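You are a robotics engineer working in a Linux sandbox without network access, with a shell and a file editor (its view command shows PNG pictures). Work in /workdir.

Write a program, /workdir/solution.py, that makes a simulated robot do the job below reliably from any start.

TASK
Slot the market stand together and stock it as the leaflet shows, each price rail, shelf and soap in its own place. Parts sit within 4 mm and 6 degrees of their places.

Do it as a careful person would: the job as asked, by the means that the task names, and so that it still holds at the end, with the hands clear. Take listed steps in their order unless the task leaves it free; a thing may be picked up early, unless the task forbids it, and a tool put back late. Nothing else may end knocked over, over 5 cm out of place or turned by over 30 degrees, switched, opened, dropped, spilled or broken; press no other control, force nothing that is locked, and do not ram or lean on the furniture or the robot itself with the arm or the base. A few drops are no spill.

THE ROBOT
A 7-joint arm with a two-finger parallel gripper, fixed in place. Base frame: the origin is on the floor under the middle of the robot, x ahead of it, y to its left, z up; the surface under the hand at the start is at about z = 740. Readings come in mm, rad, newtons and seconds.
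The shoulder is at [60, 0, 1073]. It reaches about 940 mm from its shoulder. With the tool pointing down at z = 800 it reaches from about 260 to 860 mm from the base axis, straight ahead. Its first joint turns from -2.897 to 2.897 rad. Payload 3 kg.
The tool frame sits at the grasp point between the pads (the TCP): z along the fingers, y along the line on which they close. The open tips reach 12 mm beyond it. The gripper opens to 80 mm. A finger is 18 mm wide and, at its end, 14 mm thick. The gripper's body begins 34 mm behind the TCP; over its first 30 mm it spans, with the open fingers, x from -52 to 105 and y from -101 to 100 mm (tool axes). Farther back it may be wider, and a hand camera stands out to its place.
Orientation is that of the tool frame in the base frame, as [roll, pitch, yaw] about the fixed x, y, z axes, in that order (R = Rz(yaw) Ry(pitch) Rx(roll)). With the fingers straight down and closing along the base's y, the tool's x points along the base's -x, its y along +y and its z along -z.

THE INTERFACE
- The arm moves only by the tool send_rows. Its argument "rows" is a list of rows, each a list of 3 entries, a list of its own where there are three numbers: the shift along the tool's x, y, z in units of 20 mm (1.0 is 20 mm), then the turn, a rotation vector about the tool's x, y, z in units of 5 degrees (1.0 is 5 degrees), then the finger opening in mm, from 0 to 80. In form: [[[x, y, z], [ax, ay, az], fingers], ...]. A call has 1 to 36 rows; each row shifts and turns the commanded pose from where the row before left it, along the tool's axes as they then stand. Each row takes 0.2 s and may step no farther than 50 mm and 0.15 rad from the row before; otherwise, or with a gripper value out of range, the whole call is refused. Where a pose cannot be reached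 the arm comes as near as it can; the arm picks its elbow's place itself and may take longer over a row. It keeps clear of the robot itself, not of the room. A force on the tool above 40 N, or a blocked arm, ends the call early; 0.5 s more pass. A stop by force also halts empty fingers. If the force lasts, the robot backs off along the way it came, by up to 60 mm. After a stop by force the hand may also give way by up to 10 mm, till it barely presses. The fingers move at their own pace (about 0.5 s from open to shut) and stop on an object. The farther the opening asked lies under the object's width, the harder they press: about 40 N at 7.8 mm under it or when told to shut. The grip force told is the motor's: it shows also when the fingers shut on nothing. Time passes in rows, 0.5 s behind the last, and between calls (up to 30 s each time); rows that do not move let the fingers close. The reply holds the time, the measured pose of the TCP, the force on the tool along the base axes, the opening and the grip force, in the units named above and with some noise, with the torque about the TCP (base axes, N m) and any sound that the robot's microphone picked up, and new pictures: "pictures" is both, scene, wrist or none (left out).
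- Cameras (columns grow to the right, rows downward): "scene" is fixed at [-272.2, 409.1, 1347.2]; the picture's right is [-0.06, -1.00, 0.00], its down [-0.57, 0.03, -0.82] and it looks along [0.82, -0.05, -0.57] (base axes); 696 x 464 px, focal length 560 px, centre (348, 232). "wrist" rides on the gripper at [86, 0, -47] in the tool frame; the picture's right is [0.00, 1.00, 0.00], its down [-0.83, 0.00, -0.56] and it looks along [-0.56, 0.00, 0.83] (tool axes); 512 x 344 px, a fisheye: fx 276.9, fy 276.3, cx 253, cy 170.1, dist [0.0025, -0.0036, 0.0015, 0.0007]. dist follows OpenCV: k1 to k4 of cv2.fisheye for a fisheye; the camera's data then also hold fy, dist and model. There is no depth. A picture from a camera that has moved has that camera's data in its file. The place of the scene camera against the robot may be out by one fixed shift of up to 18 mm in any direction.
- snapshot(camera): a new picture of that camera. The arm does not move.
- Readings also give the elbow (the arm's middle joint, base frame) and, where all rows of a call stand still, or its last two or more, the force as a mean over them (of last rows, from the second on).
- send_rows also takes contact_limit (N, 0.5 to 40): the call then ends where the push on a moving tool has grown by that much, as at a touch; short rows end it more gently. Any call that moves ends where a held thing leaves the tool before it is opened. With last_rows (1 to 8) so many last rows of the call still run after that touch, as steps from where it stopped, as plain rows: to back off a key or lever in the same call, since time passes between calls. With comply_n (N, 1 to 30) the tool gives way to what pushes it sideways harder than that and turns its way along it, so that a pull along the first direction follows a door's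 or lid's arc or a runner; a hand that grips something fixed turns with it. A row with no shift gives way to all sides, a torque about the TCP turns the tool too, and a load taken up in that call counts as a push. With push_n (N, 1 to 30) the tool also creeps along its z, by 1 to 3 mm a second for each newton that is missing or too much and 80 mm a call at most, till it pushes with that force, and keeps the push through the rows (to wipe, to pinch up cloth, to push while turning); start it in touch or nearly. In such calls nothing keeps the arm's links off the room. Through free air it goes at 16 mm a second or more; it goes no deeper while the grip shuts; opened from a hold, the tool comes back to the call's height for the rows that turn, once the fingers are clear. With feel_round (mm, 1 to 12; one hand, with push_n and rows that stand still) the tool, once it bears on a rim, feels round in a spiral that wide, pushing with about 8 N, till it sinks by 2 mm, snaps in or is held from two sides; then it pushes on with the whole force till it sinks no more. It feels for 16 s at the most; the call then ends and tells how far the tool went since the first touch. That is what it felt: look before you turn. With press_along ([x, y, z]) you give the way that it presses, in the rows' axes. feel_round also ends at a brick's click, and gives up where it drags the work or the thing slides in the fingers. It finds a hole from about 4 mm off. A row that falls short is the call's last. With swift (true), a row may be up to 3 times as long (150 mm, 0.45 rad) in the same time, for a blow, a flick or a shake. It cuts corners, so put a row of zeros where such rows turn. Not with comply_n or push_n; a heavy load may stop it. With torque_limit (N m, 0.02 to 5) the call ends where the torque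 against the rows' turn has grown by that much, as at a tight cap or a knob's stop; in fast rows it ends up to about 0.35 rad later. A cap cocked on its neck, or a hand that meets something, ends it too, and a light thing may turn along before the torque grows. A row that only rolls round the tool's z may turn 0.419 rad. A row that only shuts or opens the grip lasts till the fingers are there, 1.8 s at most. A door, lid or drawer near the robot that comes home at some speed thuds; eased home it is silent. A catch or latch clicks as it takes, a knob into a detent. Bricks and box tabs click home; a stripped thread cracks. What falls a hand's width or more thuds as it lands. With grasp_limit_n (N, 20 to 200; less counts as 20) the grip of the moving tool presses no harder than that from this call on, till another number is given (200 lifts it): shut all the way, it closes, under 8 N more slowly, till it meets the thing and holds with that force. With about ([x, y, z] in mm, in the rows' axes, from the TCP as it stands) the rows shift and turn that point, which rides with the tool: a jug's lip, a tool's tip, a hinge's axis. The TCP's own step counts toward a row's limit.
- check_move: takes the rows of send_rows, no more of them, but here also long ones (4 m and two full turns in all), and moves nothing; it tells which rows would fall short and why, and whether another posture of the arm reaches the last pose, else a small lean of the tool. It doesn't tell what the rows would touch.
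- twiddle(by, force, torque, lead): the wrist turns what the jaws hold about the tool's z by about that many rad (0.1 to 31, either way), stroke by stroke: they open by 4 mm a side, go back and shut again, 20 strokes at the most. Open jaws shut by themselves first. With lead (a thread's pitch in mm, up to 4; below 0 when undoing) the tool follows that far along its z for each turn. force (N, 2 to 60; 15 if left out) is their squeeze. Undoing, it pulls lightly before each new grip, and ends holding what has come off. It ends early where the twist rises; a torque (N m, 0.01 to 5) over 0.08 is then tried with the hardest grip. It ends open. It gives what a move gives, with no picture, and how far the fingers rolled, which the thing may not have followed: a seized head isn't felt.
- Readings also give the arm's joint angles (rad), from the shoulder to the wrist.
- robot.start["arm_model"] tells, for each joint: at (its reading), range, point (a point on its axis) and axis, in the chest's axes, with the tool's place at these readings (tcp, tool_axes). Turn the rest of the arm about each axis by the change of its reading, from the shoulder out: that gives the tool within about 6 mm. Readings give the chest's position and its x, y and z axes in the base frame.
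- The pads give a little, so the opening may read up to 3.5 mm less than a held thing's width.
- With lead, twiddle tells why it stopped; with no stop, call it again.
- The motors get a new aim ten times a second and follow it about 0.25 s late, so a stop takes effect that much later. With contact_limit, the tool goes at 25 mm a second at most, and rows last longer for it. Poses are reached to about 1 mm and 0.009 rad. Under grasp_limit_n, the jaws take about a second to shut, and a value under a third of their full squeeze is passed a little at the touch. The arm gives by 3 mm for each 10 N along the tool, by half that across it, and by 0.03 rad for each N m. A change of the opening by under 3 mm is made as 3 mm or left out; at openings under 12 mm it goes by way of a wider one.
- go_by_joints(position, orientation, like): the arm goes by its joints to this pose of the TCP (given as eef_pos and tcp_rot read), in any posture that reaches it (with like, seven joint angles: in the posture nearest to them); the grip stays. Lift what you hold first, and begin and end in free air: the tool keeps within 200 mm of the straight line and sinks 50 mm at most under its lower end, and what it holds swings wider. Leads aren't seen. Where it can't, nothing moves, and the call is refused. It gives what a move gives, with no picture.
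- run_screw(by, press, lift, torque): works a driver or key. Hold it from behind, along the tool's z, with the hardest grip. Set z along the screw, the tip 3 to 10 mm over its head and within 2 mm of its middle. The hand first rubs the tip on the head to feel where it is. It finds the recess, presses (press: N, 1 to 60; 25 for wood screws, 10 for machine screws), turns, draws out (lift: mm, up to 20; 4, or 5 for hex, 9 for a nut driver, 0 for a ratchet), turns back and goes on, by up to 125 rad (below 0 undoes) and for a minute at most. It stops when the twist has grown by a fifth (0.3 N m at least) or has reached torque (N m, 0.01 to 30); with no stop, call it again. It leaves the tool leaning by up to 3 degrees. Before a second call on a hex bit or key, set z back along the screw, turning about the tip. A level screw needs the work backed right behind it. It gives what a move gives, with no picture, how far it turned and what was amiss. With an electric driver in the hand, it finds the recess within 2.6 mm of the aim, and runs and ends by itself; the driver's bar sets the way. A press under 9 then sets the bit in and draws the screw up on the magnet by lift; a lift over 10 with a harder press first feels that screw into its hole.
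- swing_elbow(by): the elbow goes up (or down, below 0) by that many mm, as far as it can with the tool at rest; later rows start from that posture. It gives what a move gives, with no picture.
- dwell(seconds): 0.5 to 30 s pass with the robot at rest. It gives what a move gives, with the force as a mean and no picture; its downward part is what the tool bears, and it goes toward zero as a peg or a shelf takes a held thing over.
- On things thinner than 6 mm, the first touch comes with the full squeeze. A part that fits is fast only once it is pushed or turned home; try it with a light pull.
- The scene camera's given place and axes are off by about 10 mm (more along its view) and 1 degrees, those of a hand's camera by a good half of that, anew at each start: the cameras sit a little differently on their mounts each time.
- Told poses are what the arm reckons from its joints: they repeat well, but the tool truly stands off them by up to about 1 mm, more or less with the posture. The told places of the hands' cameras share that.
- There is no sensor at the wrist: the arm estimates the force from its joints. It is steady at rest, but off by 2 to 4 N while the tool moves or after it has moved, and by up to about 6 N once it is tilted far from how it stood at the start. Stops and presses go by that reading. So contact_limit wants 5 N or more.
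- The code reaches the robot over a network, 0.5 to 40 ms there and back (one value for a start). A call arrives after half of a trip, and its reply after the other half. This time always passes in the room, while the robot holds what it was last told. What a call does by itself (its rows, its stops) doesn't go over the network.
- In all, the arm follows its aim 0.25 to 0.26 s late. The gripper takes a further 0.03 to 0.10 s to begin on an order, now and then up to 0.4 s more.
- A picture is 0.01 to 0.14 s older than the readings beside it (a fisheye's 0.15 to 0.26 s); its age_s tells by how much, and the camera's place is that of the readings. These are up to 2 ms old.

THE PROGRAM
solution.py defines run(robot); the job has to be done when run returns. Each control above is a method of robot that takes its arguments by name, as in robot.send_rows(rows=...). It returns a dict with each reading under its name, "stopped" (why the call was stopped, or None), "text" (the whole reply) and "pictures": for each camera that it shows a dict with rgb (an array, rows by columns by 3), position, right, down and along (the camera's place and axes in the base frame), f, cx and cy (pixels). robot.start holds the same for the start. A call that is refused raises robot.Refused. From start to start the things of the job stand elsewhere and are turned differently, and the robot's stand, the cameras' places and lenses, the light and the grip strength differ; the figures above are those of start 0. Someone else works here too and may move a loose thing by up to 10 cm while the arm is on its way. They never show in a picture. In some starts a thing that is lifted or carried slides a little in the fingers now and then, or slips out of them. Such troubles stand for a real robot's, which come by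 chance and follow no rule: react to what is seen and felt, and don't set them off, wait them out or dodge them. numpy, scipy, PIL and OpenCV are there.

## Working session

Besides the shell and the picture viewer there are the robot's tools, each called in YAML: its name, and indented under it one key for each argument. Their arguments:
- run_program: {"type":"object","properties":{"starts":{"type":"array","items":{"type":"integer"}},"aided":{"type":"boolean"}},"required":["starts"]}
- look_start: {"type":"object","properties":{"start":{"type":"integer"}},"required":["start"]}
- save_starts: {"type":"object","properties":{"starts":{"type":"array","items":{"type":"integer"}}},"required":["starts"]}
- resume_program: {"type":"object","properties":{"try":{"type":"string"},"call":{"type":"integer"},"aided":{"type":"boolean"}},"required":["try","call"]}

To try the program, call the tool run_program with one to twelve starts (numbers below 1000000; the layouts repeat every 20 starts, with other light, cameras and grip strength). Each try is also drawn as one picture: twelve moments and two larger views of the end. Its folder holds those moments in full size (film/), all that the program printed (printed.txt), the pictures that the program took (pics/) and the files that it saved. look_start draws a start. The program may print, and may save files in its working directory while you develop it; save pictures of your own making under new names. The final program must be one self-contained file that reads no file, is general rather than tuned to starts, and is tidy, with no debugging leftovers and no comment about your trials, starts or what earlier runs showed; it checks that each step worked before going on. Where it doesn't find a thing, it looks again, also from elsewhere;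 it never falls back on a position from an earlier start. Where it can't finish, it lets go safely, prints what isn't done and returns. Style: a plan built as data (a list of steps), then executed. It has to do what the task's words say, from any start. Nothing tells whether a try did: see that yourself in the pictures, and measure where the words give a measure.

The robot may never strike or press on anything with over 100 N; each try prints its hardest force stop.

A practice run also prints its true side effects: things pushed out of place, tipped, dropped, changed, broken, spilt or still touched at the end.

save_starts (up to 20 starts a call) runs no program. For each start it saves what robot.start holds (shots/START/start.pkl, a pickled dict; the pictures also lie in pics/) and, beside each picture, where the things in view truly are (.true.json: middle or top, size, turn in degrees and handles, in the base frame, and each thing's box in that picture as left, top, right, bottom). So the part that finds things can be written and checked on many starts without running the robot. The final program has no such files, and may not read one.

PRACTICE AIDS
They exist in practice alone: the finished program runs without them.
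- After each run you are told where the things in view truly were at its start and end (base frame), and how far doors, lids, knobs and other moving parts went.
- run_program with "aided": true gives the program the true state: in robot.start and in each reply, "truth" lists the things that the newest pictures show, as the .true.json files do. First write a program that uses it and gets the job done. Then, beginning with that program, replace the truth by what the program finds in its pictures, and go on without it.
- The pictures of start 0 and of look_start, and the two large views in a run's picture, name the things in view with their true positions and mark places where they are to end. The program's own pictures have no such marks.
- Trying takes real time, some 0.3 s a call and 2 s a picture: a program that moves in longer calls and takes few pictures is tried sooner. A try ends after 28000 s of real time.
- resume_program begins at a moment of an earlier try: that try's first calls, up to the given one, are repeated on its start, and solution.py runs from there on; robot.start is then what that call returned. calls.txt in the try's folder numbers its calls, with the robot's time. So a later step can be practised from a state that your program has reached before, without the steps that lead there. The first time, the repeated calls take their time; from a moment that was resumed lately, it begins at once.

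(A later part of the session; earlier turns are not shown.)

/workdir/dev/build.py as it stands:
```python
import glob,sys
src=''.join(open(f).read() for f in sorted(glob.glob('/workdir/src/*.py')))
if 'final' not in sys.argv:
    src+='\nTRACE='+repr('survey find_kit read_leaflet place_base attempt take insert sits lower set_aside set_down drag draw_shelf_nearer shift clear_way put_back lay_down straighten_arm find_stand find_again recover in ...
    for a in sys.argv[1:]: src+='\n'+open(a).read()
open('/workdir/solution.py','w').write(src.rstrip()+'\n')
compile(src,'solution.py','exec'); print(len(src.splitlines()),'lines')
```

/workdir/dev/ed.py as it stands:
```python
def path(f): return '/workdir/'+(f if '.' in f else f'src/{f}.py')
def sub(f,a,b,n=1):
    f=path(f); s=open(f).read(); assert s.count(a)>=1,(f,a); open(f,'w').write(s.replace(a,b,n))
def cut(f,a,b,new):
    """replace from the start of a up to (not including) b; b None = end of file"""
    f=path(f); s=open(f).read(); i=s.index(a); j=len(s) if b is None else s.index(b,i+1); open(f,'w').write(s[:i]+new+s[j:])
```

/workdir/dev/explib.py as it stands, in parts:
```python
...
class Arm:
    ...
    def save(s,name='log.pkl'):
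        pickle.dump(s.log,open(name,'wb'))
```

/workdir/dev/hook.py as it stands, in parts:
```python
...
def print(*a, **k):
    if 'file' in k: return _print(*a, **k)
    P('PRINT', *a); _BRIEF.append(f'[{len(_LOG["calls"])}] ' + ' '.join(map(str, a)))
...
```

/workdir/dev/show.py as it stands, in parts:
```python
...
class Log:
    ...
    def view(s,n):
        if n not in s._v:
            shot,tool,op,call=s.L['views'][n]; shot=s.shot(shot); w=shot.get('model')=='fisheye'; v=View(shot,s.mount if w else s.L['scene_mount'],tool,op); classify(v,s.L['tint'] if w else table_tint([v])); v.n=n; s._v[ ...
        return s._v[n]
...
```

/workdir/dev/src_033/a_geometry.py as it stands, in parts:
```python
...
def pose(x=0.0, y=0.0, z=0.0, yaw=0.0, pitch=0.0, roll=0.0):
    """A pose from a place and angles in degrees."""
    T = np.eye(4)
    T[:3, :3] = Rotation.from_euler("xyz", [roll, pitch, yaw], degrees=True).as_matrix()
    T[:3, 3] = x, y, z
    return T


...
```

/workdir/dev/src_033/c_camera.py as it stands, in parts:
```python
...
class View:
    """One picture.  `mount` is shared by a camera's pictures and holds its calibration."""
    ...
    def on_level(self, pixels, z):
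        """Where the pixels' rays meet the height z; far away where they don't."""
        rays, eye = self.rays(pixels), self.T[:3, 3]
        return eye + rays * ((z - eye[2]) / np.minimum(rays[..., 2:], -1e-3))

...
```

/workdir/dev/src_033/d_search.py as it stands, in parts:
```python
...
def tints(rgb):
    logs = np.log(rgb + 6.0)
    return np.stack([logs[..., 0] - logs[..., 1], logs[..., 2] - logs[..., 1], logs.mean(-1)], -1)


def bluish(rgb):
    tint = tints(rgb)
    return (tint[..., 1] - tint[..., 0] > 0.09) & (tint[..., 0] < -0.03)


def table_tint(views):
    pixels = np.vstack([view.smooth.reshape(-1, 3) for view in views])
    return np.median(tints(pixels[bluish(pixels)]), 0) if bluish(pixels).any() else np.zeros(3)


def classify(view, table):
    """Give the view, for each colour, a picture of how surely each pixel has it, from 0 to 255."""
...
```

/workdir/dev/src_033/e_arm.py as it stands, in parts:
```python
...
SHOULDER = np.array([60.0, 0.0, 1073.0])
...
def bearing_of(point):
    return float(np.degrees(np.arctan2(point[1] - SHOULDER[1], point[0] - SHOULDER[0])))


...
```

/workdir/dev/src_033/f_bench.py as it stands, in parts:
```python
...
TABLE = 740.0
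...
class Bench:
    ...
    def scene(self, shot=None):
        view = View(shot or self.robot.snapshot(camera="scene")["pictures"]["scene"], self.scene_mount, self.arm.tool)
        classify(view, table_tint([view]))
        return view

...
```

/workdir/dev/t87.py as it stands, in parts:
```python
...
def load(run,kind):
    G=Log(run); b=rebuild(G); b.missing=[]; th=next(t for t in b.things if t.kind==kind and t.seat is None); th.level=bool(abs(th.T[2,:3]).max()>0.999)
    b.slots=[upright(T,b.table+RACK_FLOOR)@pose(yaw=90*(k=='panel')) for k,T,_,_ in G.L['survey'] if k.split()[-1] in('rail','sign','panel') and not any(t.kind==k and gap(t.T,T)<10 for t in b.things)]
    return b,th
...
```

run_program:
  starts: [125,126,127,128,129,130,131,132,133,134]

```text
start 125: the program ran to its end; ended at 1314 s after 877 calls; force stops 0; side effects: none; picture: runs/033_start125/film.png
truly, at the start (base frame, mm): stand base middle [533.0, 413.0, 750.0], turned -46.0 degrees; stepped side panel middle [705.0, 282.0, 839.0], turned -47.0 degrees; stepped side panel middle [740.0, 244.0, 839.0], turned -47.0 degrees; price rail middle [611.0, 79.0, 761.0], turned -53.0 degrees; price rail middle [638.0, 99.0, 761.0], turned -53.0 degrees; price rail middle [585.0, 59.0, 761.0], turned -53.0 degrees; arched sign middle [664.0, 119.0, 784.0], turned -53.0 degrees; tin shelf middle [335.0, 615.0, 758.0], turned -44.0 degrees; soap shelf middle [390.0, 673.0, 758.0], turned -44.0 degrees; candle shelf middle [280.0, 557.0, 758.0], turned -44.0 degrees; balm tin middle [140.0, 558.0, 751.0], turned -47.0 degrees; guest soap middle [182.0, 525.0, 763.0], turned 138.0 degrees; balm tin middle [187.0, 424.0, 751.0], turned -25.0 degrees; guest soap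 middle [294.0, 453.0, 763.0], turned 163.0 degrees; balm tin middle [138.0, 473.0, 751.0], turned -26.0 degrees; guest soap middle [268.0, 360.0, 763.0], turned 3.0 degrees
truly, at the end (base frame, mm): stand base middle [536.0, 412.0, 750.0], turned -47.0 degrees; stepped side panel middle [602.0, 342.0, 840.0], turned -47.0 degrees; stepped side panel middle [471.0, 482.0, 840.0], turned -47.0 degrees; price rail middle [478.0, 356.0, 779.0], turned 133.0 degrees; price rail middle [516.0, 392.0, 819.0], turned -47.0 degrees; price rail middle [553.0, 427.0, 859.0], turned -47.0 degrees; arched sign middle [593.0, 465.0, 941.0], turned -47.0 degrees; tin shelf middle [489.0, 366.0, 800.0], turned 133.0 degrees; soap shelf middle [527.0, 403.0, 840.0], turned -47.0 degrees; candle shelf middle [565.0, 438.0, 880.0], turned -47.0 degrees; balm tin middle [447.0, 410.0, 811.0], turned -169.0 degrees; guest soap middle [487.0, 447.0, 863.0], turned 133.0 degrees; balm tin middle [530.0, 323.0, 811.0], turned -163.0 degrees; guest soap middle [527.0, 404.0, 863.0], turned 133.0 degrees; balm tin middle [488.0, 366.0, 811.0], turned -146.0 degrees; guest soap middle [569.0, 360.0, 863.0], turned -47.0 degrees
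tin rail: it has slipped out of the fingers
tin shelf: it has slipped out of the fingers
blue soap: it has slipped out of the fingers
The stand is built and stocked.

start 126: the program ran to its end; ended at 1327 s after 857 calls; force stops 0; side effects: none; picture: runs/033_start126/film.png
truly, at the start (base frame, mm): stand base middle [559.0, 326.0, 750.0], turned -45.0 degrees; stepped side panel middle [733.0, 205.0, 839.0], turned -66.0 degrees; stepped side panel middle [755.0, 158.0, 839.0], turned -66.0 degrees; price rail middle [604.0, -19.0, 761.0], turned -44.0 degrees; price rail middle [627.0, 5.0, 761.0], turned -44.0 degrees; price rail middle [581.0, -43.0, 761.0], turned -44.0 degrees; arched sign middle [650.0, 29.0, 784.0], turned -44.0 degrees; tin shelf middle [364.0, 532.0, 758.0], turned -40.0 degrees; soap shelf middle [415.0, 593.0, 758.0], turned -40.0 degrees; candle shelf middle [312.0, 471.0, 758.0], turned -40.0 degrees; balm tin middle [122.0, 454.0, 751.0], turned 127.0 degrees; guest soap middle [320.0, 340.0, 763.0], turned 176.0 degrees; balm tin middle [264.0, 418.0, 751.0], turned -142.0 degrees; guest soap middle [324.0, 272.0, 763.0], turned -146.0 degrees; balm tin middle [162.0, 372.0, 751.0], turned 96.0 degrees; guest soap middle [425.0, 237.0, 763.0], turned -172.0 degrees
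truly, at the end (base frame, mm): stand base middle [560.0, 327.0, 750.0], turned -46.0 degrees; stepped side panel middle [493.0, 396.0, 840.0], turned -46.0 degrees; stepped side panel middle [627.0, 258.0, 840.0], turned -46.0 degrees; price rail middle [502.0, 271.0, 779.0], turned -46.0 degrees; price rail middle [539.0, 307.0, 819.0], turned 134.0 degrees; price rail middle [577.0, 343.0, 859.0], turned 134.0 degrees; arched sign middle [616.0, 381.0, 941.0], turned 134.0 degrees; tin shelf middle [513.0, 282.0, 800.0], turned -46.0 degrees; soap shelf middle [551.0, 318.0, 840.0], turned -46.0 degrees; candle shelf middle [588.0, 354.0, 880.0], turned -46.0 degrees; balm tin middle [512.0, 281.0, 811.0], turned -7.0 degrees; guest soap middle [509.0, 361.0, 863.0], turned 134.0 degrees; balm tin middle [471.0, 324.0, 811.0], turned 98.0 degrees; guest soap middle [550.0, 317.0, 863.0], turned 134.0 degrees; balm tin middle [554.0, 238.0, 811.0], turned -40.0 degrees; guest soap middle [593.0, 275.0, 863.0], turned 134.0 degrees
soap shelf: it has slipped out of the fingers
soap shelf: it has slipped out of the fingers
blue soap: it has slipped out of the fingers
The stand is built and stocked.

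start 127: the program ran to its end; ended at 1159 s after 793 calls; force stops 0; side effects: none; picture: runs/033_start127/film.png
truly, at the start (base frame, mm): stand base middle [602.0, 519.0, 750.0], turned -49.0 degrees; stepped side panel middle [738.0, 394.0, 839.0], turned -52.0 degrees; stepped side panel middle [770.0, 353.0, 839.0], turned -52.0 degrees; price rail middle [636.0, 185.0, 761.0], turned -46.0 degrees; price rail middle [660.0, 208.0, 761.0], turned -46.0 degrees; price rail middle [613.0, 162.0, 761.0], turned -46.0 degrees; arched sign middle [684.0, 231.0, 784.0], turned -46.0 degrees; tin shelf middle [389.0, 715.0, 758.0], turned -35.0 degrees; soap shelf middle [435.0, 780.0, 758.0], turned -35.0 degrees; candle shelf middle [343.0, 649.0, 758.0], turned -35.0 degrees; balm tin middle [127.0, 629.0, 751.0], turned 70.0 degrees; guest soap middle [357.0, 491.0, 763.0], turned 161.0 degrees; balm tin middle [228.0, 637.0, 751.0], turned 69.0 degrees; guest soap middle [404.0, 361.0, 763.0], turned -163.0 degrees; balm tin middle [254.0, 511.0, 751.0], turned 141.0 degrees; guest soap middle [306.0, 548.0, 763.0], turned -127.0 degrees
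truly, at the end (base frame, mm): stand base middle [568.0, 489.0, 750.0], turned -48.0 degrees; stepped side panel middle [503.0, 560.0, 840.0], turned -48.0 degrees; stepped side panel middle [631.0, 417.0, 840.0], turned -48.0 degrees; price rail middle [507.0, 435.0, 779.0], turned -48.0 degrees; price rail middle [546.0, 469.0, 819.0], turned -48.0 degrees; price rail middle [584.0, 504.0, 859.0], turned -48.0 degrees; arched sign middle [625.0, 540.0, 941.0], turned -48.0 degrees; tin shelf middle [518.0, 445.0, 800.0], turned -48.0 degrees; soap shelf middle [557.0, 479.0, 840.0], turned -48.0 degrees; candle shelf middle [597.0, 514.0, 880.0], turned -48.0 degrees; balm tin middle [518.0, 444.0, 811.0], turned -38.0 degrees; guest soap middle [517.0, 524.0, 863.0], turned 132.0 degrees; balm tin middle [558.0, 400.0, 811.0], turned 63.0 degrees; guest soap middle [557.0, 480.0, 863.0], turned 132.0 degrees; balm tin middle [478.0, 489.0, 811.0], turned 17.0 degrees; guest soap middle [597.0, 434.0, 863.0], turned 132.0 degrees
The stand is built and stocked.

start 128: the program ran to its end; ended at 1035 s after 751 calls; force stops 0; side effects: none; picture: runs/033_start128/film.png
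truly, at the start (base frame, mm): stand base middle [494.0, 492.0, 750.0], turned -48.0 degrees; stepped side panel middle [695.0, 373.0, 839.0], turned -46.0 degrees; stepped side panel middle [731.0, 335.0, 839.0], turned -46.0 degrees; price rail middle [589.0, 179.0, 761.0], turned -43.0 degrees; price rail middle [611.0, 203.0, 761.0], turned -43.0 degrees; price rail middle [566.0, 155.0, 761.0], turned -43.0 degrees; arched sign middle [634.0, 227.0, 784.0], turned -43.0 degrees; tin shelf middle [284.0, 668.0, 758.0], turned -43.0 degrees; soap shelf middle [339.0, 726.0, 758.0], turned -43.0 degrees; candle shelf middle [230.0, 609.0, 758.0], turned -43.0 degrees; balm tin middle [67.0, 622.0, 751.0], turned 139.0 degrees; guest soap middle [359.0, 304.0, 763.0], turned 137.0 degrees; balm tin middle [436.0, 746.0, 751.0], turned 141.0 degrees; guest soap middle [232.0, 486.0, 763.0], turned -167.0 degrees; balm tin middle [168.0, 556.0, 751.0], turned 9.0 degrees; guest soap middle [320.0, 359.0, 763.0], turned 150.0 degrees
truly, at the end (base frame, mm): stand base middle [494.0, 492.0, 750.0], turned -48.0 degrees; stepped side panel middle [558.0, 421.0, 840.0], turned -48.0 degrees; stepped side panel middle [429.0, 563.0, 840.0], turned -48.0 degrees; price rail middle [434.0, 438.0, 779.0], turned -48.0 degrees; price rail middle [472.0, 473.0, 819.0], turned -48.0 degrees; price rail middle [510.0, 507.0, 859.0], turned -48.0 degrees; arched sign middle [552.0, 544.0, 941.0], turned -48.0 degrees; tin shelf middle [445.0, 448.0, 800.0], turned -48.0 degrees; soap shelf middle [484.0, 483.0, 840.0], turned -48.0 degrees; candle shelf middle [523.0, 518.0, 880.0], turned -48.0 degrees; balm tin middle [404.0, 492.0, 811.0], turned 2.0 degrees; guest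 soap middle [445.0, 529.0, 863.0], turned 132.0 degrees; balm tin middle [485.0, 403.0, 811.0], turned 153.0 degrees; guest soap middle [485.0, 484.0, 863.0], turned 132.0 degrees; balm tin middle [445.0, 447.0, 811.0], turned -115.0 degrees; guest soap middle [524.0, 437.0, 863.0], turned 132.0 degrees
The stand is built and stocked.

start 129: the program ran to its end; ended at 1067 s after 760 calls; force stops 0; side effects: none; picture: runs/033_start129/film.png
truly, at the start (base frame, mm): stand base middle [496.0, 421.0, 750.0], turned 115.0 degrees; stepped side panel middle [669.0, 266.0, 839.0], turned -60.0 degrees; stepped side panel middle [694.0, 221.0, 839.0], turned -60.0 degrees; price rail middle [555.0, 75.0, 761.0], turned -46.0 degrees; price rail middle [579.0, 98.0, 761.0], turned -46.0 degrees; price rail middle [532.0, 52.0, 761.0], turned -46.0 degrees; arched sign middle [603.0, 121.0, 784.0], turned -46.0 degrees; tin shelf middle [273.0, 601.0, 758.0], turned -45.0 degrees; soap shelf middle [329.0, 658.0, 758.0], turned -45.0 degrees; candle shelf middle [217.0, 544.0, 758.0], turned -45.0 degrees; balm tin middle [145.0, 512.0, 751.0], turned -123.0 degrees; guest soap middle [244.0, 322.0, 763.0], turned -57.0 degrees; balm tin middle [162.0, 391.0, 751.0], turned -86.0 degrees; guest soap middle [177.0, 720.0, 763.0], turned 71.0 degrees; balm tin middle [257.0, 388.0, 751.0], turned 131.0 degrees; guest soap middle [417.0, 163.0, 763.0], turned -77.0 degrees
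truly, at the end (base frame, mm): stand base middle [494.0, 420.0, 750.0], turned 115.0 degrees; stepped side panel middle [535.0, 334.0, 840.0], turned -65.0 degrees; stepped side panel middle [454.0, 508.0, 840.0], turned -65.0 degrees; price rail middle [422.0, 386.0, 779.0], turned -65.0 degrees; price rail middle [469.0, 408.0, 819.0], turned -65.0 degrees; price rail middle [516.0, 430.0, 859.0], turned -65.0 degrees; arched sign middle [566.0, 453.0, 941.0], turned -65.0 degrees; tin shelf middle [435.0, 393.0, 800.0], turned -65.0 degrees; soap shelf middle [483.0, 416.0, 840.0], turned -65.0 degrees; candle shelf middle [530.0, 437.0, 880.0], turned -65.0 degrees; balm tin middle [462.0, 338.0, 811.0], turned 127.0 degrees; guest soap middle [458.0, 470.0, 863.0], turned 115.0 degrees; balm tin middle [434.0, 393.0, 811.0], turned 119.0 degrees; guest soap middle [484.0, 416.0, 863.0], turned -65.0 degrees; balm tin middle [409.0, 447.0, 811.0], turned -9.0 degrees; guest soap middle [509.0, 362.0, 863.0], turned -65.0 degrees
The stand is built and stocked.

start 130: the program ran to its end; ended at 1182 s after 802 calls; force stops 0; side effects: none; picture: runs/033_start130/film.png
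truly, at the start (base frame, mm): stand base middle [765.0, -9.0, 750.0], turned -91.0 degrees; stepped side panel middle [797.0, -235.0, 839.0], turned -69.0 degrees; stepped side panel middle [815.0, -284.0, 839.0], turned -69.0 degrees; price rail middle [578.0, -292.0, 761.0], turned -94.0 degrees; price rail middle [611.0, -294.0, 761.0], turned -94.0 degrees; price rail middle [545.0, -290.0, 761.0], turned -94.0 degrees; arched sign middle [644.0, -296.0, 784.0], turned -94.0 degrees; tin shelf middle [790.0, 279.0, 758.0], turned -96.0 degrees; soap shelf middle [869.0, 270.0, 758.0], turned -96.0 degrees; candle shelf middle [710.0, 287.0, 758.0], turned -96.0 degrees; balm tin middle [556.0, 383.0, 751.0], turned 38.0 degrees; guest soap middle [524.0, 65.0, 763.0], turned -68.0 degrees; balm tin middle [613.0, 311.0, 751.0], turned -82.0 degrees; guest soap middle [595.0, 244.0, 763.0], turned -72.0 degrees; balm tin middle [535.0, 251.0, 751.0], turned 152.0 degrees; guest soap middle [576.0, 176.0, 763.0], turned 103.0 degrees
truly, at the end (base frame, mm): stand base middle [762.0, -9.0, 750.0], turned -91.0 degrees; stepped side panel middle [764.0, 87.0, 840.0], turned -91.0 degrees; stepped side panel middle [760.0, -105.0, 840.0], turned -91.0 degrees; price rail middle [681.0, -7.0, 779.0], turned -91.0 degrees; price rail middle [733.0, -9.0, 819.0], turned -91.0 degrees; price rail middle [785.0, -10.0, 859.0], turned -91.0 degrees; arched sign middle [840.0, -11.0, 941.0], turned -91.0 degrees; tin shelf middle [697.0, -7.0, 800.0], turned -91.0 degrees; soap shelf middle [750.0, -9.0, 840.0], turned -91.0 degrees; candle shelf middle [801.0, -10.0, 880.0], turned -91.0 degrees; balm tin middle [695.0, -7.0, 811.0], turned -82.0 degrees; guest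 soap middle [751.0, 51.0, 863.0], turned -91.0 degrees; balm tin middle [697.0, 53.0, 811.0], turned 172.0 degrees; guest soap middle [750.0, -8.0, 863.0], turned -91.0 degrees; balm tin middle [696.0, -68.0, 811.0], turned 31.0 degrees; guest soap middle [749.0, -68.0, 863.0], turned 89.0 degrees
The stand is built and stocked.

start 131: the program ran to its end; ended at 19 s after 12 calls; force stops 0; side effects: none; picture: runs/033_start131/film.png
truly, at the start (base frame, mm): stand base middle [497.0, 524.0, 750.0], turned -147.0 degrees; stepped side panel middle [694.0, 447.0, 839.0], turned -61.0 degrees; stepped side panel middle [719.0, 401.0, 839.0], turned -61.0 degrees; price rail middle [576.0, 197.0, 761.0], turned -56.0 degrees; price rail middle [604.0, 215.0, 761.0], turned -56.0 degrees; price rail middle [549.0, 178.0, 761.0], turned -56.0 degrees; arched sign middle [631.0, 234.0, 784.0], turned -56.0 degrees; tin shelf middle [322.0, 724.0, 758.0], turned -47.0 degrees; soap shelf middle [381.0, 778.0, 758.0], turned -47.0 degrees; candle shelf middle [263.0, 670.0, 758.0], turned -47.0 degrees; balm tin middle [126.0, 669.0, 751.0], turned -167.0 degrees; guest soap middle [318.0, 389.0, 763.0], turned 108.0 degrees; balm tin middle [199.0, 575.0, 751.0], turned -23.0 degrees; guest soap middle [347.0, 318.0, 763.0], turned -62.0 degrees; balm tin middle [144.0, 522.0, 751.0], turned 27.0 degrees; guest soap middle [219.0, 486.0, 763.0], turned 38.0 degrees
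truly, at the end (base frame, mm): stand base middle [497.0, 524.0, 750.0], turned -147.0 degrees; stepped side panel middle [694.0, 447.0, 839.0], turned -61.0 degrees; stepped side panel middle [719.0, 401.0, 839.0], turned -61.0 degrees; price rail middle [576.0, 197.0, 761.0], turned -56.0 degrees; price rail middle [604.0, 215.0, 761.0], turned -56.0 degrees; price rail middle [549.0, 178.0, 761.0], turned -56.0 degrees; arched sign middle [631.0, 234.0, 784.0], turned -56.0 degrees; tin shelf middle [322.0, 724.0, 758.0], turned -47.0 degrees; soap shelf middle [381.0, 778.0, 758.0], turned -47.0 degrees; candle shelf middle [263.0, 670.0, 758.0], turned -47.0 degrees; balm tin middle [126.0, 669.0, 751.0], turned -167.0 degrees; guest soap middle [318.0, 389.0, 763.0], turned 108.0 degrees; balm tin middle [199.0, 575.0, 751.0], turned -23.0 degrees; guest soap middle [347.0, 318.0, 763.0], turned -62.0 degrees; balm tin middle [144.0, 522.0, 751.0], turned 27.0 degrees; guest soap middle [219.0, 486.0, 763.0], turned 38.0 degrees
Giving up: the table is nowhere to be seen
Not done: the whole stand

start 132: the program ran to its end; ended at 1094 s after 761 calls; force stops 0; side effects: none; picture: runs/033_start132/film.png
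truly, at the start (base frame, mm): stand base middle [539.0, 379.0, 750.0], turned -39.0 degrees; stepped side panel middle [672.0, 213.0, 839.0], turned -43.0 degrees; stepped side panel middle [711.0, 177.0, 839.0], turned -43.0 degrees; price rail middle [578.0, 15.0, 761.0], turned -43.0 degrees; price rail middle [600.0, 39.0, 761.0], turned -43.0 degrees; price rail middle [555.0, -9.0, 761.0], turned -43.0 degrees; arched sign middle [623.0, 63.0, 784.0], turned -43.0 degrees; tin shelf middle [279.0, 527.0, 758.0], turned -44.0 degrees; soap shelf middle [335.0, 584.0, 758.0], turned -44.0 degrees; candle shelf middle [224.0, 469.0, 758.0], turned -44.0 degrees; balm tin middle [93.0, 482.0, 751.0], turned -152.0 degrees; guest soap middle [379.0, 255.0, 763.0], turned -39.0 degrees; balm tin middle [212.0, 355.0, 751.0], turned -72.0 degrees; guest soap middle [358.0, 336.0, 763.0], turned -97.0 degrees; balm tin middle [280.0, 254.0, 751.0], turned 104.0 degrees; guest soap middle [514.0, 205.0, 763.0], turned -45.0 degrees
truly, at the end (base frame, mm): stand base middle [540.0, 382.0, 750.0], turned -41.0 degrees; stepped side panel middle [612.0, 318.0, 840.0], turned -41.0 degrees; stepped side panel middle [467.0, 445.0, 840.0], turned -41.0 degrees; price rail middle [486.0, 321.0, 779.0], turned -41.0 degrees; price rail middle [521.0, 360.0, 819.0], turned -41.0 degrees; price rail middle [555.0, 399.0, 859.0], turned 139.0 degrees; arched sign middle [591.0, 441.0, 941.0], turned -41.0 degrees; tin shelf middle [497.0, 332.0, 800.0], turned -41.0 degrees; soap shelf middle [531.0, 372.0, 840.0], turned -41.0 degrees; candle shelf middle [565.0, 411.0, 880.0], turned -41.0 degrees; balm tin middle [451.0, 371.0, 811.0], turned 78.0 degrees; guest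 soap middle [486.0, 412.0, 863.0], turned -41.0 degrees; balm tin middle [496.0, 332.0, 811.0], turned 142.0 degrees; guest soap middle [532.0, 372.0, 863.0], turned -41.0 degrees; balm tin middle [541.0, 292.0, 811.0], turned -28.0 degrees; guest soap middle [577.0, 333.0, 863.0], turned -41.0 degrees
The stand is built and stocked.

start 133: the program ran to its end; ended at 1127 s after 792 calls; force stops 0; side effects: none; picture: runs/033_start133/film.png
truly, at the start (base frame, mm): stand base middle [552.0, 489.0, 750.0], turned -50.0 degrees; stepped side panel middle [756.0, 391.0, 839.0], turned -26.0 degrees; stepped side panel middle [803.0, 369.0, 839.0], turned -26.0 degrees; price rail middle [671.0, 180.0, 761.0], turned -44.0 degrees; price rail middle [694.0, 204.0, 761.0], turned -44.0 degrees; price rail middle [648.0, 156.0, 761.0], turned -44.0 degrees; arched sign middle [717.0, 228.0, 784.0], turned -44.0 degrees; tin shelf middle [337.0, 661.0, 758.0], turned -41.0 degrees; soap shelf middle [389.0, 721.0, 758.0], turned -41.0 degrees; candle shelf middle [285.0, 600.0, 758.0], turned -41.0 degrees; balm tin middle [152.0, 538.0, 751.0], turned 102.0 degrees; guest soap middle [332.0, 335.0, 763.0], turned 108.0 degrees; balm tin middle [229.0, 521.0, 751.0], turned 148.0 degrees; guest soap middle [319.0, 448.0, 763.0], turned 58.0 degrees; balm tin middle [386.0, 412.0, 751.0], turned 99.0 degrees; guest soap middle [403.0, 328.0, 763.0], turned 48.0 degrees
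truly, at the end (base frame, mm): stand base middle [557.0, 492.0, 750.0], turned -49.0 degrees; stepped side panel middle [493.0, 564.0, 840.0], turned -49.0 degrees; stepped side panel middle [619.0, 420.0, 840.0], turned -49.0 degrees; price rail middle [495.0, 439.0, 779.0], turned -49.0 degrees; price rail middle [535.0, 473.0, 819.0], turned -49.0 degrees; price rail middle [573.0, 507.0, 859.0], turned -49.0 degrees; arched sign middle [615.0, 543.0, 941.0], turned -49.0 degrees; tin shelf middle [507.0, 449.0, 800.0], turned -49.0 degrees; soap shelf middle [547.0, 483.0, 840.0], turned -49.0 degrees; candle shelf middle [586.0, 518.0, 880.0], turned -49.0 degrees; balm tin middle [506.0, 448.0, 811.0], turned -38.0 degrees; guest soap middle [508.0, 529.0, 863.0], turned 131.0 degrees; balm tin middle [467.0, 494.0, 811.0], turned 24.0 degrees; guest soap middle [547.0, 484.0, 863.0], turned -49.0 degrees; balm tin middle [547.0, 404.0, 811.0], turned -174.0 degrees; guest soap middle [586.0, 437.0, 863.0], turned -50.0 degrees
tin: the tin didn't come up
tin: it has slipped out of the fingers
The stand is built and stocked.

start 134: the program ran to its end; ended at 1085 s after 766 calls; force stops 0; side effects: none; picture: runs/033_start134/film.png
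truly, at the start (base frame, mm): stand base middle [511.0, 445.0, 750.0], turned -52.0 degrees; stepped side panel middle [678.0, 323.0, 839.0], turned -54.0 degrees; stepped side panel middle [709.0, 281.0, 839.0], turned -54.0 degrees; price rail middle [585.0, 106.0, 761.0], turned -53.0 degrees; price rail middle [612.0, 126.0, 761.0], turned -53.0 degrees; price rail middle [558.0, 86.0, 761.0], turned -53.0 degrees; arched sign middle [638.0, 145.0, 784.0], turned -53.0 degrees; tin shelf middle [367.0, 692.0, 758.0], turned -49.0 degrees; soap shelf middle [427.0, 745.0, 758.0], turned -49.0 degrees; candle shelf middle [307.0, 639.0, 758.0], turned -49.0 degrees; balm tin middle [214.0, 621.0, 751.0], turned -143.0 degrees; guest soap middle [373.0, 334.0, 763.0], turned 17.0 degrees; balm tin middle [224.0, 524.0, 751.0], turned -81.0 degrees; guest soap middle [310.0, 284.0, 763.0], turned 155.0 degrees; balm tin middle [328.0, 378.0, 751.0], turned -61.0 degrees; guest soap middle [263.0, 406.0, 763.0], turned -70.0 degrees
truly, at the end (base frame, mm): stand base middle [509.0, 445.0, 750.0], turned -53.0 degrees; stepped side panel middle [567.0, 368.0, 840.0], turned -53.0 degrees; stepped side panel middle [451.0, 521.0, 840.0], turned -53.0 degrees; price rail middle [444.0, 396.0, 779.0], turned -53.0 degrees; price rail middle [486.0, 427.0, 819.0], turned -53.0 degrees; price rail middle [527.0, 458.0, 859.0], turned -53.0 degrees; arched sign middle [570.0, 492.0, 941.0], turned -53.0 degrees; tin shelf middle [456.0, 406.0, 800.0], turned -53.0 degrees; soap shelf middle [498.0, 437.0, 840.0], turned -53.0 degrees; candle shelf middle [540.0, 468.0, 880.0], turned -53.0 degrees; balm tin middle [455.0, 406.0, 811.0], turned -150.0 degrees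; guest soap middle [463.0, 486.0, 863.0], turned -53.0 degrees; balm tin middle [419.0, 453.0, 811.0], turned 165.0 degrees; guest soap middle [498.0, 438.0, 863.0], turned 127.0 degrees; balm tin middle [492.0, 357.0, 811.0], turned -23.0 degrees; guest soap middle [535.0, 390.0, 863.0], turned -53.0 degrees
The stand is built and stocked.
```

```bash
cd /workdir; ls runs/033_start131/pics; sed -n '/def learn_table/,/def find_kit/p' src/f_bench.py; sed -n '/^def bluish/,/^def sample/p' src/*.py | head -90; python - <<'E'
import cv2,glob,numpy as np
fs=sorted(glob.glob('/workdir/runs/033_start131/pics/*.png'))
ims=[cv2.resize(cv2.imread(f),(512,344)) for f in fs[:6]]
while len(ims)%3: ims.append(ims[0]*0)
cv2.imwrite('/workdir/v/show.png',np.vstack([np.hstack(ims[i:i+3]) for i in range(0,len(ims),3)]))
E
```

```text
000_scene.json
000_scene.png
000_wrist.json
000_wrist.png
005_wrist.json
005_wrist.png
009_wrist.json
009_wrist.png
012_wrist.json
012_wrist.png
    def learn_table(self, views):
        self.tint, spots = table_tint(views), []
        for view in views:
            classify(view, self.tint)
            bare = cv2.erode((view.classes["table"] > 204).astype(np.uint8), np.ones((5, 5)))
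            spots.append(view.on_level(np.argwhere(bare)[::5, ::-1], self.table)[:, :2])
        spots = np.vstack(spots)
        spots = spots[np.linalg.norm(spots - SHOULDER[:2], axis=1) < 1150]
        if len(spots) < 100:
            raise Trouble("the table is nowhere to be seen")
        self.outline = ConvexHull(spots)

    def calibrate_on(self, T, views):
        """Calibrate the camera on the base, in these views and more; False if they don't agree on it.

        The base's height is felt with the fingertips.
        """
        top = np.r_[T[:2, 3], TABLE + 20]
        views += [self.look_at(top, *how, 300) for how in ((-75, 66), (0, 50), (85, 66), (0, 72))]
        self.arm.grip(0)
        self.travel(hand_pose(top + 45 * UP, bearing_of(top)))
        if self.arm.feel(raised(self.arm.tool, -70), 1.5, 6.0):
            return False
        self.table = self.arm.tool[2, 3] - FINGER_TIP - 20
        self.arm.line(raised(self.arm.tool, 40))
        for stage in range(3):
            clear = [(view, fit.T) for view, fit in zip(views, base_fits(views, T, stage))
                     if fit.share > 0.8 and fit.count > 100]
            if len(clear) < 3:
                self.mount[:] = 0
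                return False
            T = calibrate(*zip(*clear), self.table, 0.2)
        self.base = Thing("base", SHAPES["base"], T, np.eye(4))
        self.things.append(self.base)
        return True

    def find_kit(self, views):
def bluish(rgb):
    tint = tints(rgb)
    return (tint[..., 1] - tint[..., 0] > 0.09) & (tint[..., 0] < -0.03)


def table_tint(views):
    pixels = np.vstack([view.smooth.reshape(-1, 3) for view in views])
    return np.median(tints(pixels[bluish(pixels)]), 0) if bluish(pixels).any() else np.zeros(3)


def classify(view, table):
    """Give the view, for each colour, a picture of how surely each pixel has it, from 0 to 255."""
    tint = (tints(view.smooth) - table).astype(np.float32)
    like = {name: np.exp(-0.5 * (((tint - np.float32(mean)) / np.float32(spread)) ** 2).sum(-1))
            for name, (mean, spread) in COLOURS.items()}
    total = sum(like.values()) + 0.004
    classes = {name: value / total for name, value in like.items()}
    glare = (view.smooth[..., 0] > 235) & (view.smooth[..., 1] > 205)
    classes["label"] = np.maximum(classes["yellow"], 0.7 * glare)
    classes["paper"] = np.maximum(classes["paper"], glare)
    classes["ink"] = classes["walnut"] + classes["dark"]
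    classes["ware"] = sum(classes[name] for name in ("yellow", "lilac", *SOAPS))
    view.classes = {name: (255 * np.minimum(value, 1) + 0.5).astype(np.uint8) for name, value in classes.items()}
    view.free = ~view.hand_mask(2.0)


def sample(view, colour, points):
```

View /workdir/v/show.png

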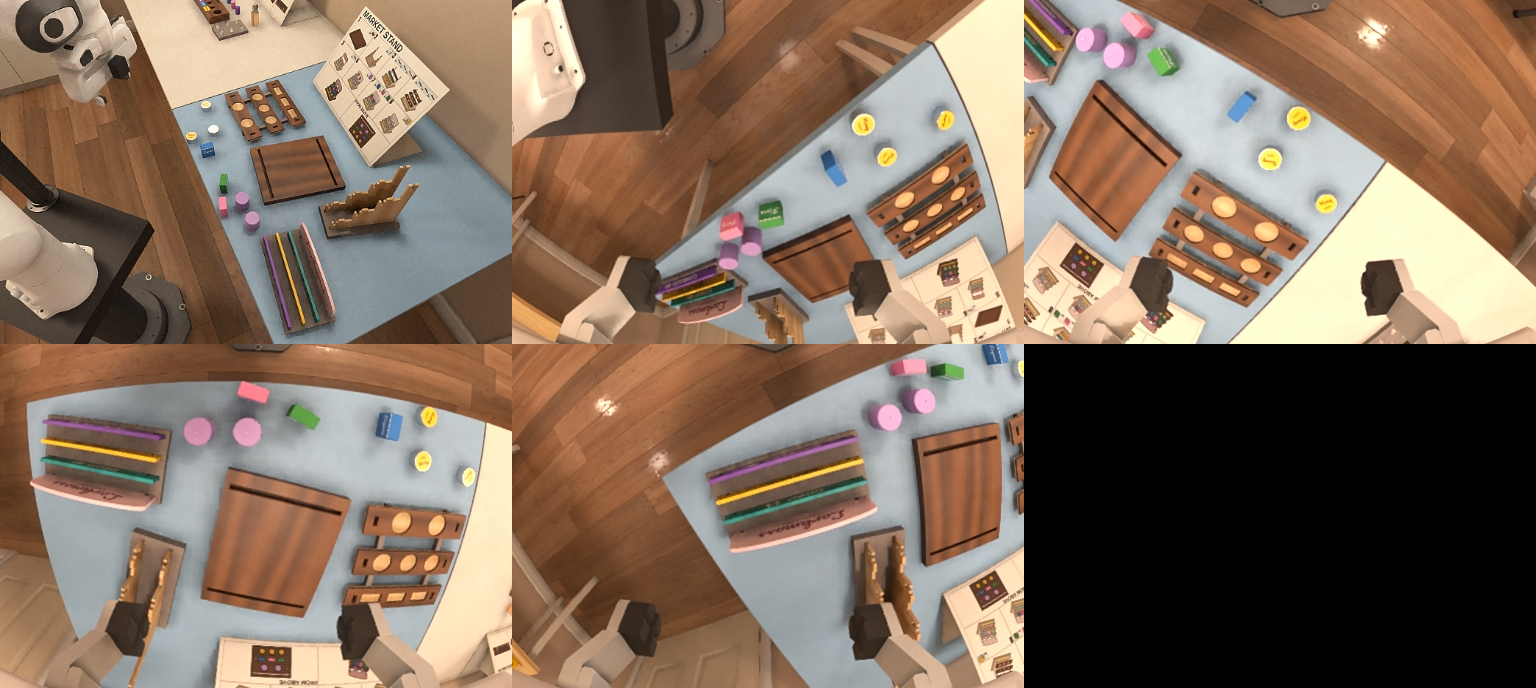

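```bash
cd /workdir; sed -n '/^COLOURS/,/^}/p' src/*.py; sed -n '/^def tints/,/^def bluish/p' src/d_search.py; grep -n "bluish\|table_tint" src/*.py | cut -c1-160; ls shots | wc -l; ls shots/* | head -8; sed -n '/^class View/,/def project/p' src/c_camera.py
```

```text
COLOURS = {
    "table": ((0.00, 0.00, -0.15), (0.05, 0.04, 0.35)),
    "walnut": ((0.50, -0.40, -0.60), (0.05, 0.06, 0.22)),
    "dark": ((0.55, -0.50, -1.60), (0.20, 0.20, 0.30)),
    "birch": ((0.40, -0.46, -0.20), (0.04, 0.05, 0.27)),
    "grey": ((0.25, -0.18, -0.60), (0.05, 0.05, 0.30)),
    "paper": ((0.22, -0.21, 0.30), (0.05, 0.05, 0.25)),
    "yellow": ((0.38, -1.20, -0.08), (0.07, 0.25, 0.30)),
    "teal": ((-0.50, -0.15, -0.45), (0.13, 0.05, 0.30)),
    "purple": ((0.52, 0.41, -0.35), (0.07, 0.06, 0.25)),
    "rose": ((0.40, -0.15, 0.00), (0.05, 0.04, 0.28)),
    "lilac": ((0.41, 0.16, 0.05), (0.05, 0.05, 0.30)),
    "green": ((-0.30, -0.58, -0.55), (0.14, 0.14, 0.35)),
    "pink": ((0.65, 0.07, -0.05), (0.08, 0.05, 0.30)),
    "blue": ((-0.32, 0.27, -0.40), (0.10, 0.05, 0.35)),
}
def tints(rgb):
    logs = np.log(rgb + 6.0)
    return np.stack([logs[..., 0] - logs[..., 1], logs[..., 2] - logs[..., 1], logs.mean(-1)], -1)


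def bluish(rgb):
src/d_search.py:28:def bluish(rgb):
src/d_search.py:33:def table_tint(views):
src/d_search.py:35:    return np.median(tints(pixels[bluish(pixels)]), 0) if bluish(pixels).any() else np.zeros(3)
src/f_bench.py:106:        classify(view, table_tint([view]))
src/f_bench.py:164:        spots = scene.on_level(np.argwhere(bluish(scene.smooth))[:, ::-1], TABLE) - SHOULDER
src/f_bench.py:183:        self.tint, spots = table_tint(views), []
20
shots/0:
pics
start.pkl

shots/1:
pics
start.pkl

class View:
    """One picture.  `mount` is shared by a camera's pictures and holds its calibration."""

    def __init__(self, picture, mount=None, tool=None, opening=80.0):
        self.rgb = np.asarray(picture["rgb"])
        self.smooth = cv2.GaussianBlur(self.rgb.astype(np.float32), (0, 0), 0.7)
        u, _, vt = np.linalg.svd(np.array([picture["right"], picture["down"], picture["along"]]).T)
        self.told = np.eye(4)
        self.told[:3, :3], self.told[:3, 3] = u @ vt, picture["position"]
        self.focal = np.array([picture["f"], picture.get("fy", picture["f"])])
        self.centre = np.array([picture["cx"], picture["cy"]])
        self.dist = picture["dist"] if picture.get("model") == "fisheye" else None
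        self.mount = np.zeros(6) if mount is None else mount
        self.tool, self.opening = tool, opening
        self.classes = self.free = None
        self.trust = 0.3 if self.dist is None else 1.0        # the scene camera sees less finely

    @property
    def T(self):
        return self.told @ twist(self.mount)

    def from_tool(self):
        """The same picture with the tool's frame for the base frame."""
        view = copy.copy(self)
        view.told, view.tool = inv(self.tool) @ self.told, np.eye(4)
        return view

    def project(self, points):
```

save_starts:
  starts: [1000,1001,1002,1003,1004,1005,1006,1007,1008,1009,1010,1011,1012,1013,1014,1015,1016,1017,1018,1019]

```text
shots/1000: start.pkl, pics/000_scene.true.json, pics/000_wrist.true.json
shots/1001: start.pkl, pics/000_scene.true.json, pics/000_wrist.true.json
shots/1002: start.pkl, pics/000_scene.true.json, pics/000_wrist.true.json
shots/1003: start.pkl, pics/000_scene.true.json, pics/000_wrist.true.json
shots/1004: start.pkl, pics/000_scene.true.json, pics/000_wrist.true.json
shots/1005: start.pkl, pics/000_scene.true.json, pics/000_wrist.true.json
shots/1006: start.pkl, pics/000_scene.true.json, pics/000_wrist.true.json
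shots/1007: start.pkl, pics/000_scene.true.json, pics/000_wrist.true.json
shots/1008: start.pkl, pics/000_scene.true.json, pics/000_wrist.true.json
shots/1009: start.pkl, pics/000_scene.true.json, pics/000_wrist.true.json
shots/1010: start.pkl, pics/000_scene.true.json, pics/000_wrist.true.json
shots/1011: start.pkl, pics/000_scene.true.json, pics/000_wrist.true.json
shots/1012: start.pkl, pics/000_scene.true.json, pics/000_wrist.true.json
shots/1013: start.pkl, pics/000_scene.true.json, pics/000_wrist.true.json
shots/1014: start.pkl, pics/000_scene.true.json, pics/000_wrist.true.json
shots/1015: start.pkl, pics/000_scene.true.json, pics/000_wrist.true.json
shots/1016: start.pkl, pics/000_scene.true.json, pics/000_wrist.true.json
shots/1017: start.pkl, pics/000_scene.true.json, pics/000_wrist.true.json
shots/1018: start.pkl, pics/000_scene.true.json, pics/000_wrist.true.json
shots/1019: start.pkl, pics/000_scene.true.json, pics/000_wrist.true.json
```

```bash
cd /workdir/dev; cat > t89.py <<'E'
"""table tint statistics of wrist and scene cameras over all runs and saved starts"""
from state import *
import glob,os,re
def rgb(f): return cv2.GaussianBlur(cv2.imread(f)[...,::-1].astype(np.float32),(0,0),.7)
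def tint_new(pixels):
    t=tints(pixels); t=t[t[:,2]>np.percentile(t[:,2],25)]; blue=t[:,1]-t[:,0]
    c=np.percentile(blue,97)
    for _ in range(5): near=abs(blue-c)<0.08; c=np.median(blue[near])
    return np.median(t[near],0),near.mean()
if __name__=='__main__':
  rows=[]
  for d in sorted(glob.glob('/workdir/runs/0[0-9][0-9]_start*')):
    n=int(d.split('start')[1]); w=sorted(glob.glob(d+'/pics/*_wrist.png'))[1:4]
    if len(w)<3 or not w[0].endswith('005_wrist.png') or any(r[0]==n for r in rows): continue
    px=np.vstack([rgb(f).reshape(-1,3) for f in w]); old=np.median(tints(px[bluish(px)]),0); new,sh=tint_new(px)
    s=rgb(d+'/pics/000_scene.png').reshape(-1,3); so=np.median(tints(s[bluish(s)]),0); sn,ssh=tint_new(s)
    rows.append((n,*old,*new,sh,*so,*sn,ssh))
  R=np.array(rows); np.save('/tmp/tints.npy',R); print(len(R))
  print('wrist new mean',R[:,4:7].mean(0),'sd',R[:,4:7].std(0),'min',R[:,4:7].min(0),'max',R[:,4:7].max(0))
  print('scene new mean',R[:,11:14].mean(0),'sd',R[:,11:14].std(0),'min',R[:,11:14].min(0),'max',R[:,11:14].max(0))
  print('share',R[:,7].min(),R[:,14].min())
  dw=abs(R[:,1:3]-R[:,4:6]).max(1); ds=abs(R[:,8:10]-R[:,11:13]).max(1)
  print('diff',np.percentile(dw,[50,90,99]).round(3),np.percentile(ds,[50,90,99]).round(3),'lum',np.percentile(R[:,3]-R[:,6],[1,50,99]),np.percentile(R[:,10]-R[:,13],[1,50,99]))
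  for r in R[np.argsort(-np.maximum(dw,ds))[:8]]: print(r.round(2))
E
python t89.py
```

```text
114
wrist new mean [-0.09  0.07  4.82] sd [0.03 0.03 0.14] min [-0.17  0.01  4.48] max [-0.04  0.13  5.27]
scene new mean [-0.1   0.07  4.86] sd [0.03 0.03 0.13] min [-0.16 -0.    4.61] max [0.03 0.18 5.45]
share 0.3241859455749354 0.10027331880036992
diff [0.   0.   0.02] [0.  0.  0.3] lum [-0.04 -0.01  0.02] [-0.41 -0.    0.02]
[89.   -0.08  0.03  4.71 -0.07  0.03  4.7   0.33 -0.42 -0.11  4.27 -0.03  0.01  4.84  0.25]
[131.    -0.41   0.03   4.8   -0.04   0.01   5.21   0.37  -0.09   0.03   5.01  -0.09   0.03   5.01   0.28]
[130.    -0.1    0.03   4.76  -0.1    0.03   4.76   0.34  -0.31   0.17   4.41   0.03  -0.     4.85   0.22]
[107.    -0.08   0.03   4.97  -0.07   0.03   5.01   0.34  -0.08   0.02   4.55  -0.05   0.01   4.73   0.28]
[118.    -0.07   0.03   4.86  -0.05   0.02   4.89   0.34  -0.09   0.05   4.92  -0.09   0.05   4.92   0.29]
[115.    -0.07   0.06   4.83  -0.07   0.06   4.82   0.38  -0.04   0.06   4.7   -0.03   0.05   4.71   0.29]
[81.   -0.14  0.08  4.81 -0.14  0.08  4.82  0.39 -0.07  0.03  4.81 -0.06  0.02  4.85  0.2 ]
[23.   -0.07  0.04  4.9  -0.06  0.03  4.94  0.34 -0.09  0.05  5.07 -0.08  0.05  5.07  0.16]
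```

```bash
cd /workdir/dev; cat > e42.py <<'E'
from ed import *
cut('d_search','def bluish(rgb):','def classify(','''def table_tint(views):
    """The tint of the bluest large area, whatever the camera's colour cast."""
    tint = np.vstack([tints(view.smooth).reshape(-1, 3) for view in views])
    tint = tint[tint[:, 2] >= np.percentile(tint[:, 2], 25)]
    blueness = tint[:, 1] - tint[:, 0]
    middle = np.percentile(blueness, 97, method="nearest")
    for _ in range(5):
        alike = abs(blueness - middle) < 0.08
        middle = np.median(blueness[alike])
    return np.median(tint[alike], 0)


''')
sub('f_bench','np.argwhere(bluish(scene.smooth))[:, ::-1], TABLE)','np.argwhere(bare_table(scene))[:, ::-1], TABLE)')
sub('f_bench','''            bare = cv2.erode((view.classes["table"] > 204).astype(np.uint8), np.ones((5, 5)))
            spots.append(view.on_level(np.argwhere(bare)[::5, ::-1], self.table)[:, :2])''','''            spots.append(view.on_level(np.argwhere(bare_table(view))[::5, ::-1], self.table)[:, :2])''')
sub('d_search','def sample(view, colour, points):','''def bare_table(view):
    return cv2.erode((view.classes["table"] > 204).astype(np.uint8), np.ones((5, 5)))


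def sample(view, colour, points):''')
E
python e42.py; cd ..; python dev/build.py; cd dev; cat > t90.py <<'E'
from state import *
import glob,pickle,os
rows=[]
for d in sorted(glob.glob('/workdir/shots/*')):
    st=pickle.load(open(d+'/start.pkl','rb')); n=int(os.path.basename(d))
    s=View(st['pictures']['scene']); w=View(st['pictures']['wrist']); ts=table_tint([s]); tw=table_tint([w]); s.tool=pose(0,0,2000); classify(s,ts)
    spots=s.on_level(np.argwhere(bare_table(s))[:,::-1],TABLE)-SHOULDER; spots=spots[np.linalg.norm(spots[:,:2],axis=1)<850]
    bearing=np.mean(np.percentile(np.degrees(np.arctan2(spots[:,1],spots[:,0])),(1,99)))
    tr=json.load(open(d+'/pics/000_scene.true.json')); tr=tr if isinstance(tr,list) else tr.get('things',tr)
    base=next((t for t in tr if 'base' in str(t.get('name',''))),None)
    g=w.rgb.astype(np.float32).mean(-1); noise=np.median(abs(g-cv2.medianBlur(w.rgb,3).astype(np.float32).mean(-1)).ravel()+np.random.rand(g.size)*.33)
    e=np.percentile(abs(cv2.Sobel(cv2.GaussianBlur(g,(0,0),.6),cv2.CV_32F,1,0)),99.7)/np.percentile(abs(cv2.Sobel(cv2.GaussianBlur(g,(0,0),2.5),cv2.CV_32F,1,0)),99.7)
    rows.append((n,*tw,*ts,bearing-(bearing_of(base['middle']) if base else bearing),noise,e))
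R=np.array(rows); print(len(R),'mean',R.mean(0).round(2),'sd',R.std(0).round(2))
for name,v in (('w blue',R[:,2]-R[:,1]),('w green',R[:,2]+R[:,1]),('w lum',R[:,3]),('s blue',R[:,5]-R[:,4]),('s lum',R[:,6]),('bearing',R[:,7]),('noise',R[:,8]),('sharp',R[:,9])):
    o=np.argsort(v); print(name,[(int(R[i,0]),round(float(v[i]),2)) for i in [*o[:3],*o[-3:]]])
E
sed -i '1a import json' t90.py; python t90.py
```

```text
2444 linesTraceback (most recent call last):
  File "/workdir/dev/t90.py", line 14, in <module>
    rows.append((n,*tw,*ts,bearing-(bearing_of(base['middle']) if base else bearing),noise,e))
                                               ~~~~^^^^^^^^^^
KeyError: 'middle'
```

save_starts:
  starts: [1020,1021,1022,1023,1024,1025,1026,1027,1028,1029,1030,1031,1032,1033,1034,1035,1036,1037,1038,1039]

```text
shots/1020: start.pkl, pics/000_scene.true.json, pics/000_wrist.true.json
shots/1021: start.pkl, pics/000_scene.true.json, pics/000_wrist.true.json
shots/1022: start.pkl, pics/000_scene.true.json, pics/000_wrist.true.json
shots/1023: start.pkl, pics/000_scene.true.json, pics/000_wrist.true.json
shots/1024: start.pkl, pics/000_scene.true.json, pics/000_wrist.true.json
shots/1025: start.pkl, pics/000_scene.true.json, pics/000_wrist.true.json
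shots/1026: start.pkl, pics/000_scene.true.json, pics/000_wrist.true.json
shots/1027: start.pkl, pics/000_scene.true.json, pics/000_wrist.true.json
shots/1028: start.pkl, pics/000_scene.true.json, pics/000_wrist.true.json
shots/1029: start.pkl, pics/000_scene.true.json, pics/000_wrist.true.json
shots/1030: start.pkl, pics/000_scene.true.json, pics/000_wrist.true.json
shots/1031: start.pkl, pics/000_scene.true.json, pics/000_wrist.true.json
shots/1032: start.pkl, pics/000_scene.true.json, pics/000_wrist.true.json
shots/1033: start.pkl, pics/000_scene.true.json, pics/000_wrist.true.json
shots/1034: start.pkl, pics/000_scene.true.json, pics/000_wrist.true.json
shots/1035: start.pkl, pics/000_scene.true.json, pics/000_wrist.true.json
shots/1036: start.pkl, pics/000_scene.true.json, pics/000_wrist.true.json
shots/1037: start.pkl, pics/000_scene.true.json, pics/000_wrist.true.json
shots/1038: start.pkl, pics/000_scene.true.json, pics/000_wrist.true.json
shots/1039: start.pkl, pics/000_scene.true.json, pics/000_wrist.true.json
```

save_starts:
  starts: [1040,1041,1042,1043,1044,1045,1046,1047,1048,1049,1050,1051,1052,1053,1054,1055,1056,1057,1058,1059]

```text
shots/1040: start.pkl, pics/000_scene.true.json, pics/000_wrist.true.json
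shots/1041: start.pkl, pics/000_scene.true.json, pics/000_wrist.true.json
shots/1042: start.pkl, pics/000_scene.true.json, pics/000_wrist.true.json
shots/1043: start.pkl, pics/000_scene.true.json, pics/000_wrist.true.json
shots/1044: start.pkl, pics/000_scene.true.json, pics/000_wrist.true.json
shots/1045: start.pkl, pics/000_scene.true.json, pics/000_wrist.true.json
shots/1046: start.pkl, pics/000_scene.true.json, pics/000_wrist.true.json
shots/1047: start.pkl, pics/000_scene.true.json, pics/000_wrist.true.json
shots/1048: start.pkl, pics/000_scene.true.json, pics/000_wrist.true.json
shots/1049: start.pkl, pics/000_scene.true.json, pics/000_wrist.true.json
shots/1050: start.pkl, pics/000_scene.true.json, pics/000_wrist.true.json
shots/1051: start.pkl, pics/000_scene.true.json, pics/000_wrist.true.json
shots/1052: start.pkl, pics/000_scene.true.json, pics/000_wrist.true.json
shots/1053: start.pkl, pics/000_scene.true.json, pics/000_wrist.true.json
shots/1054: start.pkl, pics/000_scene.true.json, pics/000_wrist.true.json
shots/1055: start.pkl, pics/000_scene.true.json, pics/000_wrist.true.json
shots/1056: start.pkl, pics/000_scene.true.json, pics/000_wrist.true.json
shots/1057: start.pkl, pics/000_scene.true.json, pics/000_wrist.true.json
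shots/1058: start.pkl, pics/000_scene.true.json, pics/000_wrist.true.json
shots/1059: start.pkl, pics/000_scene.true.json, pics/000_wrist.true.json
```

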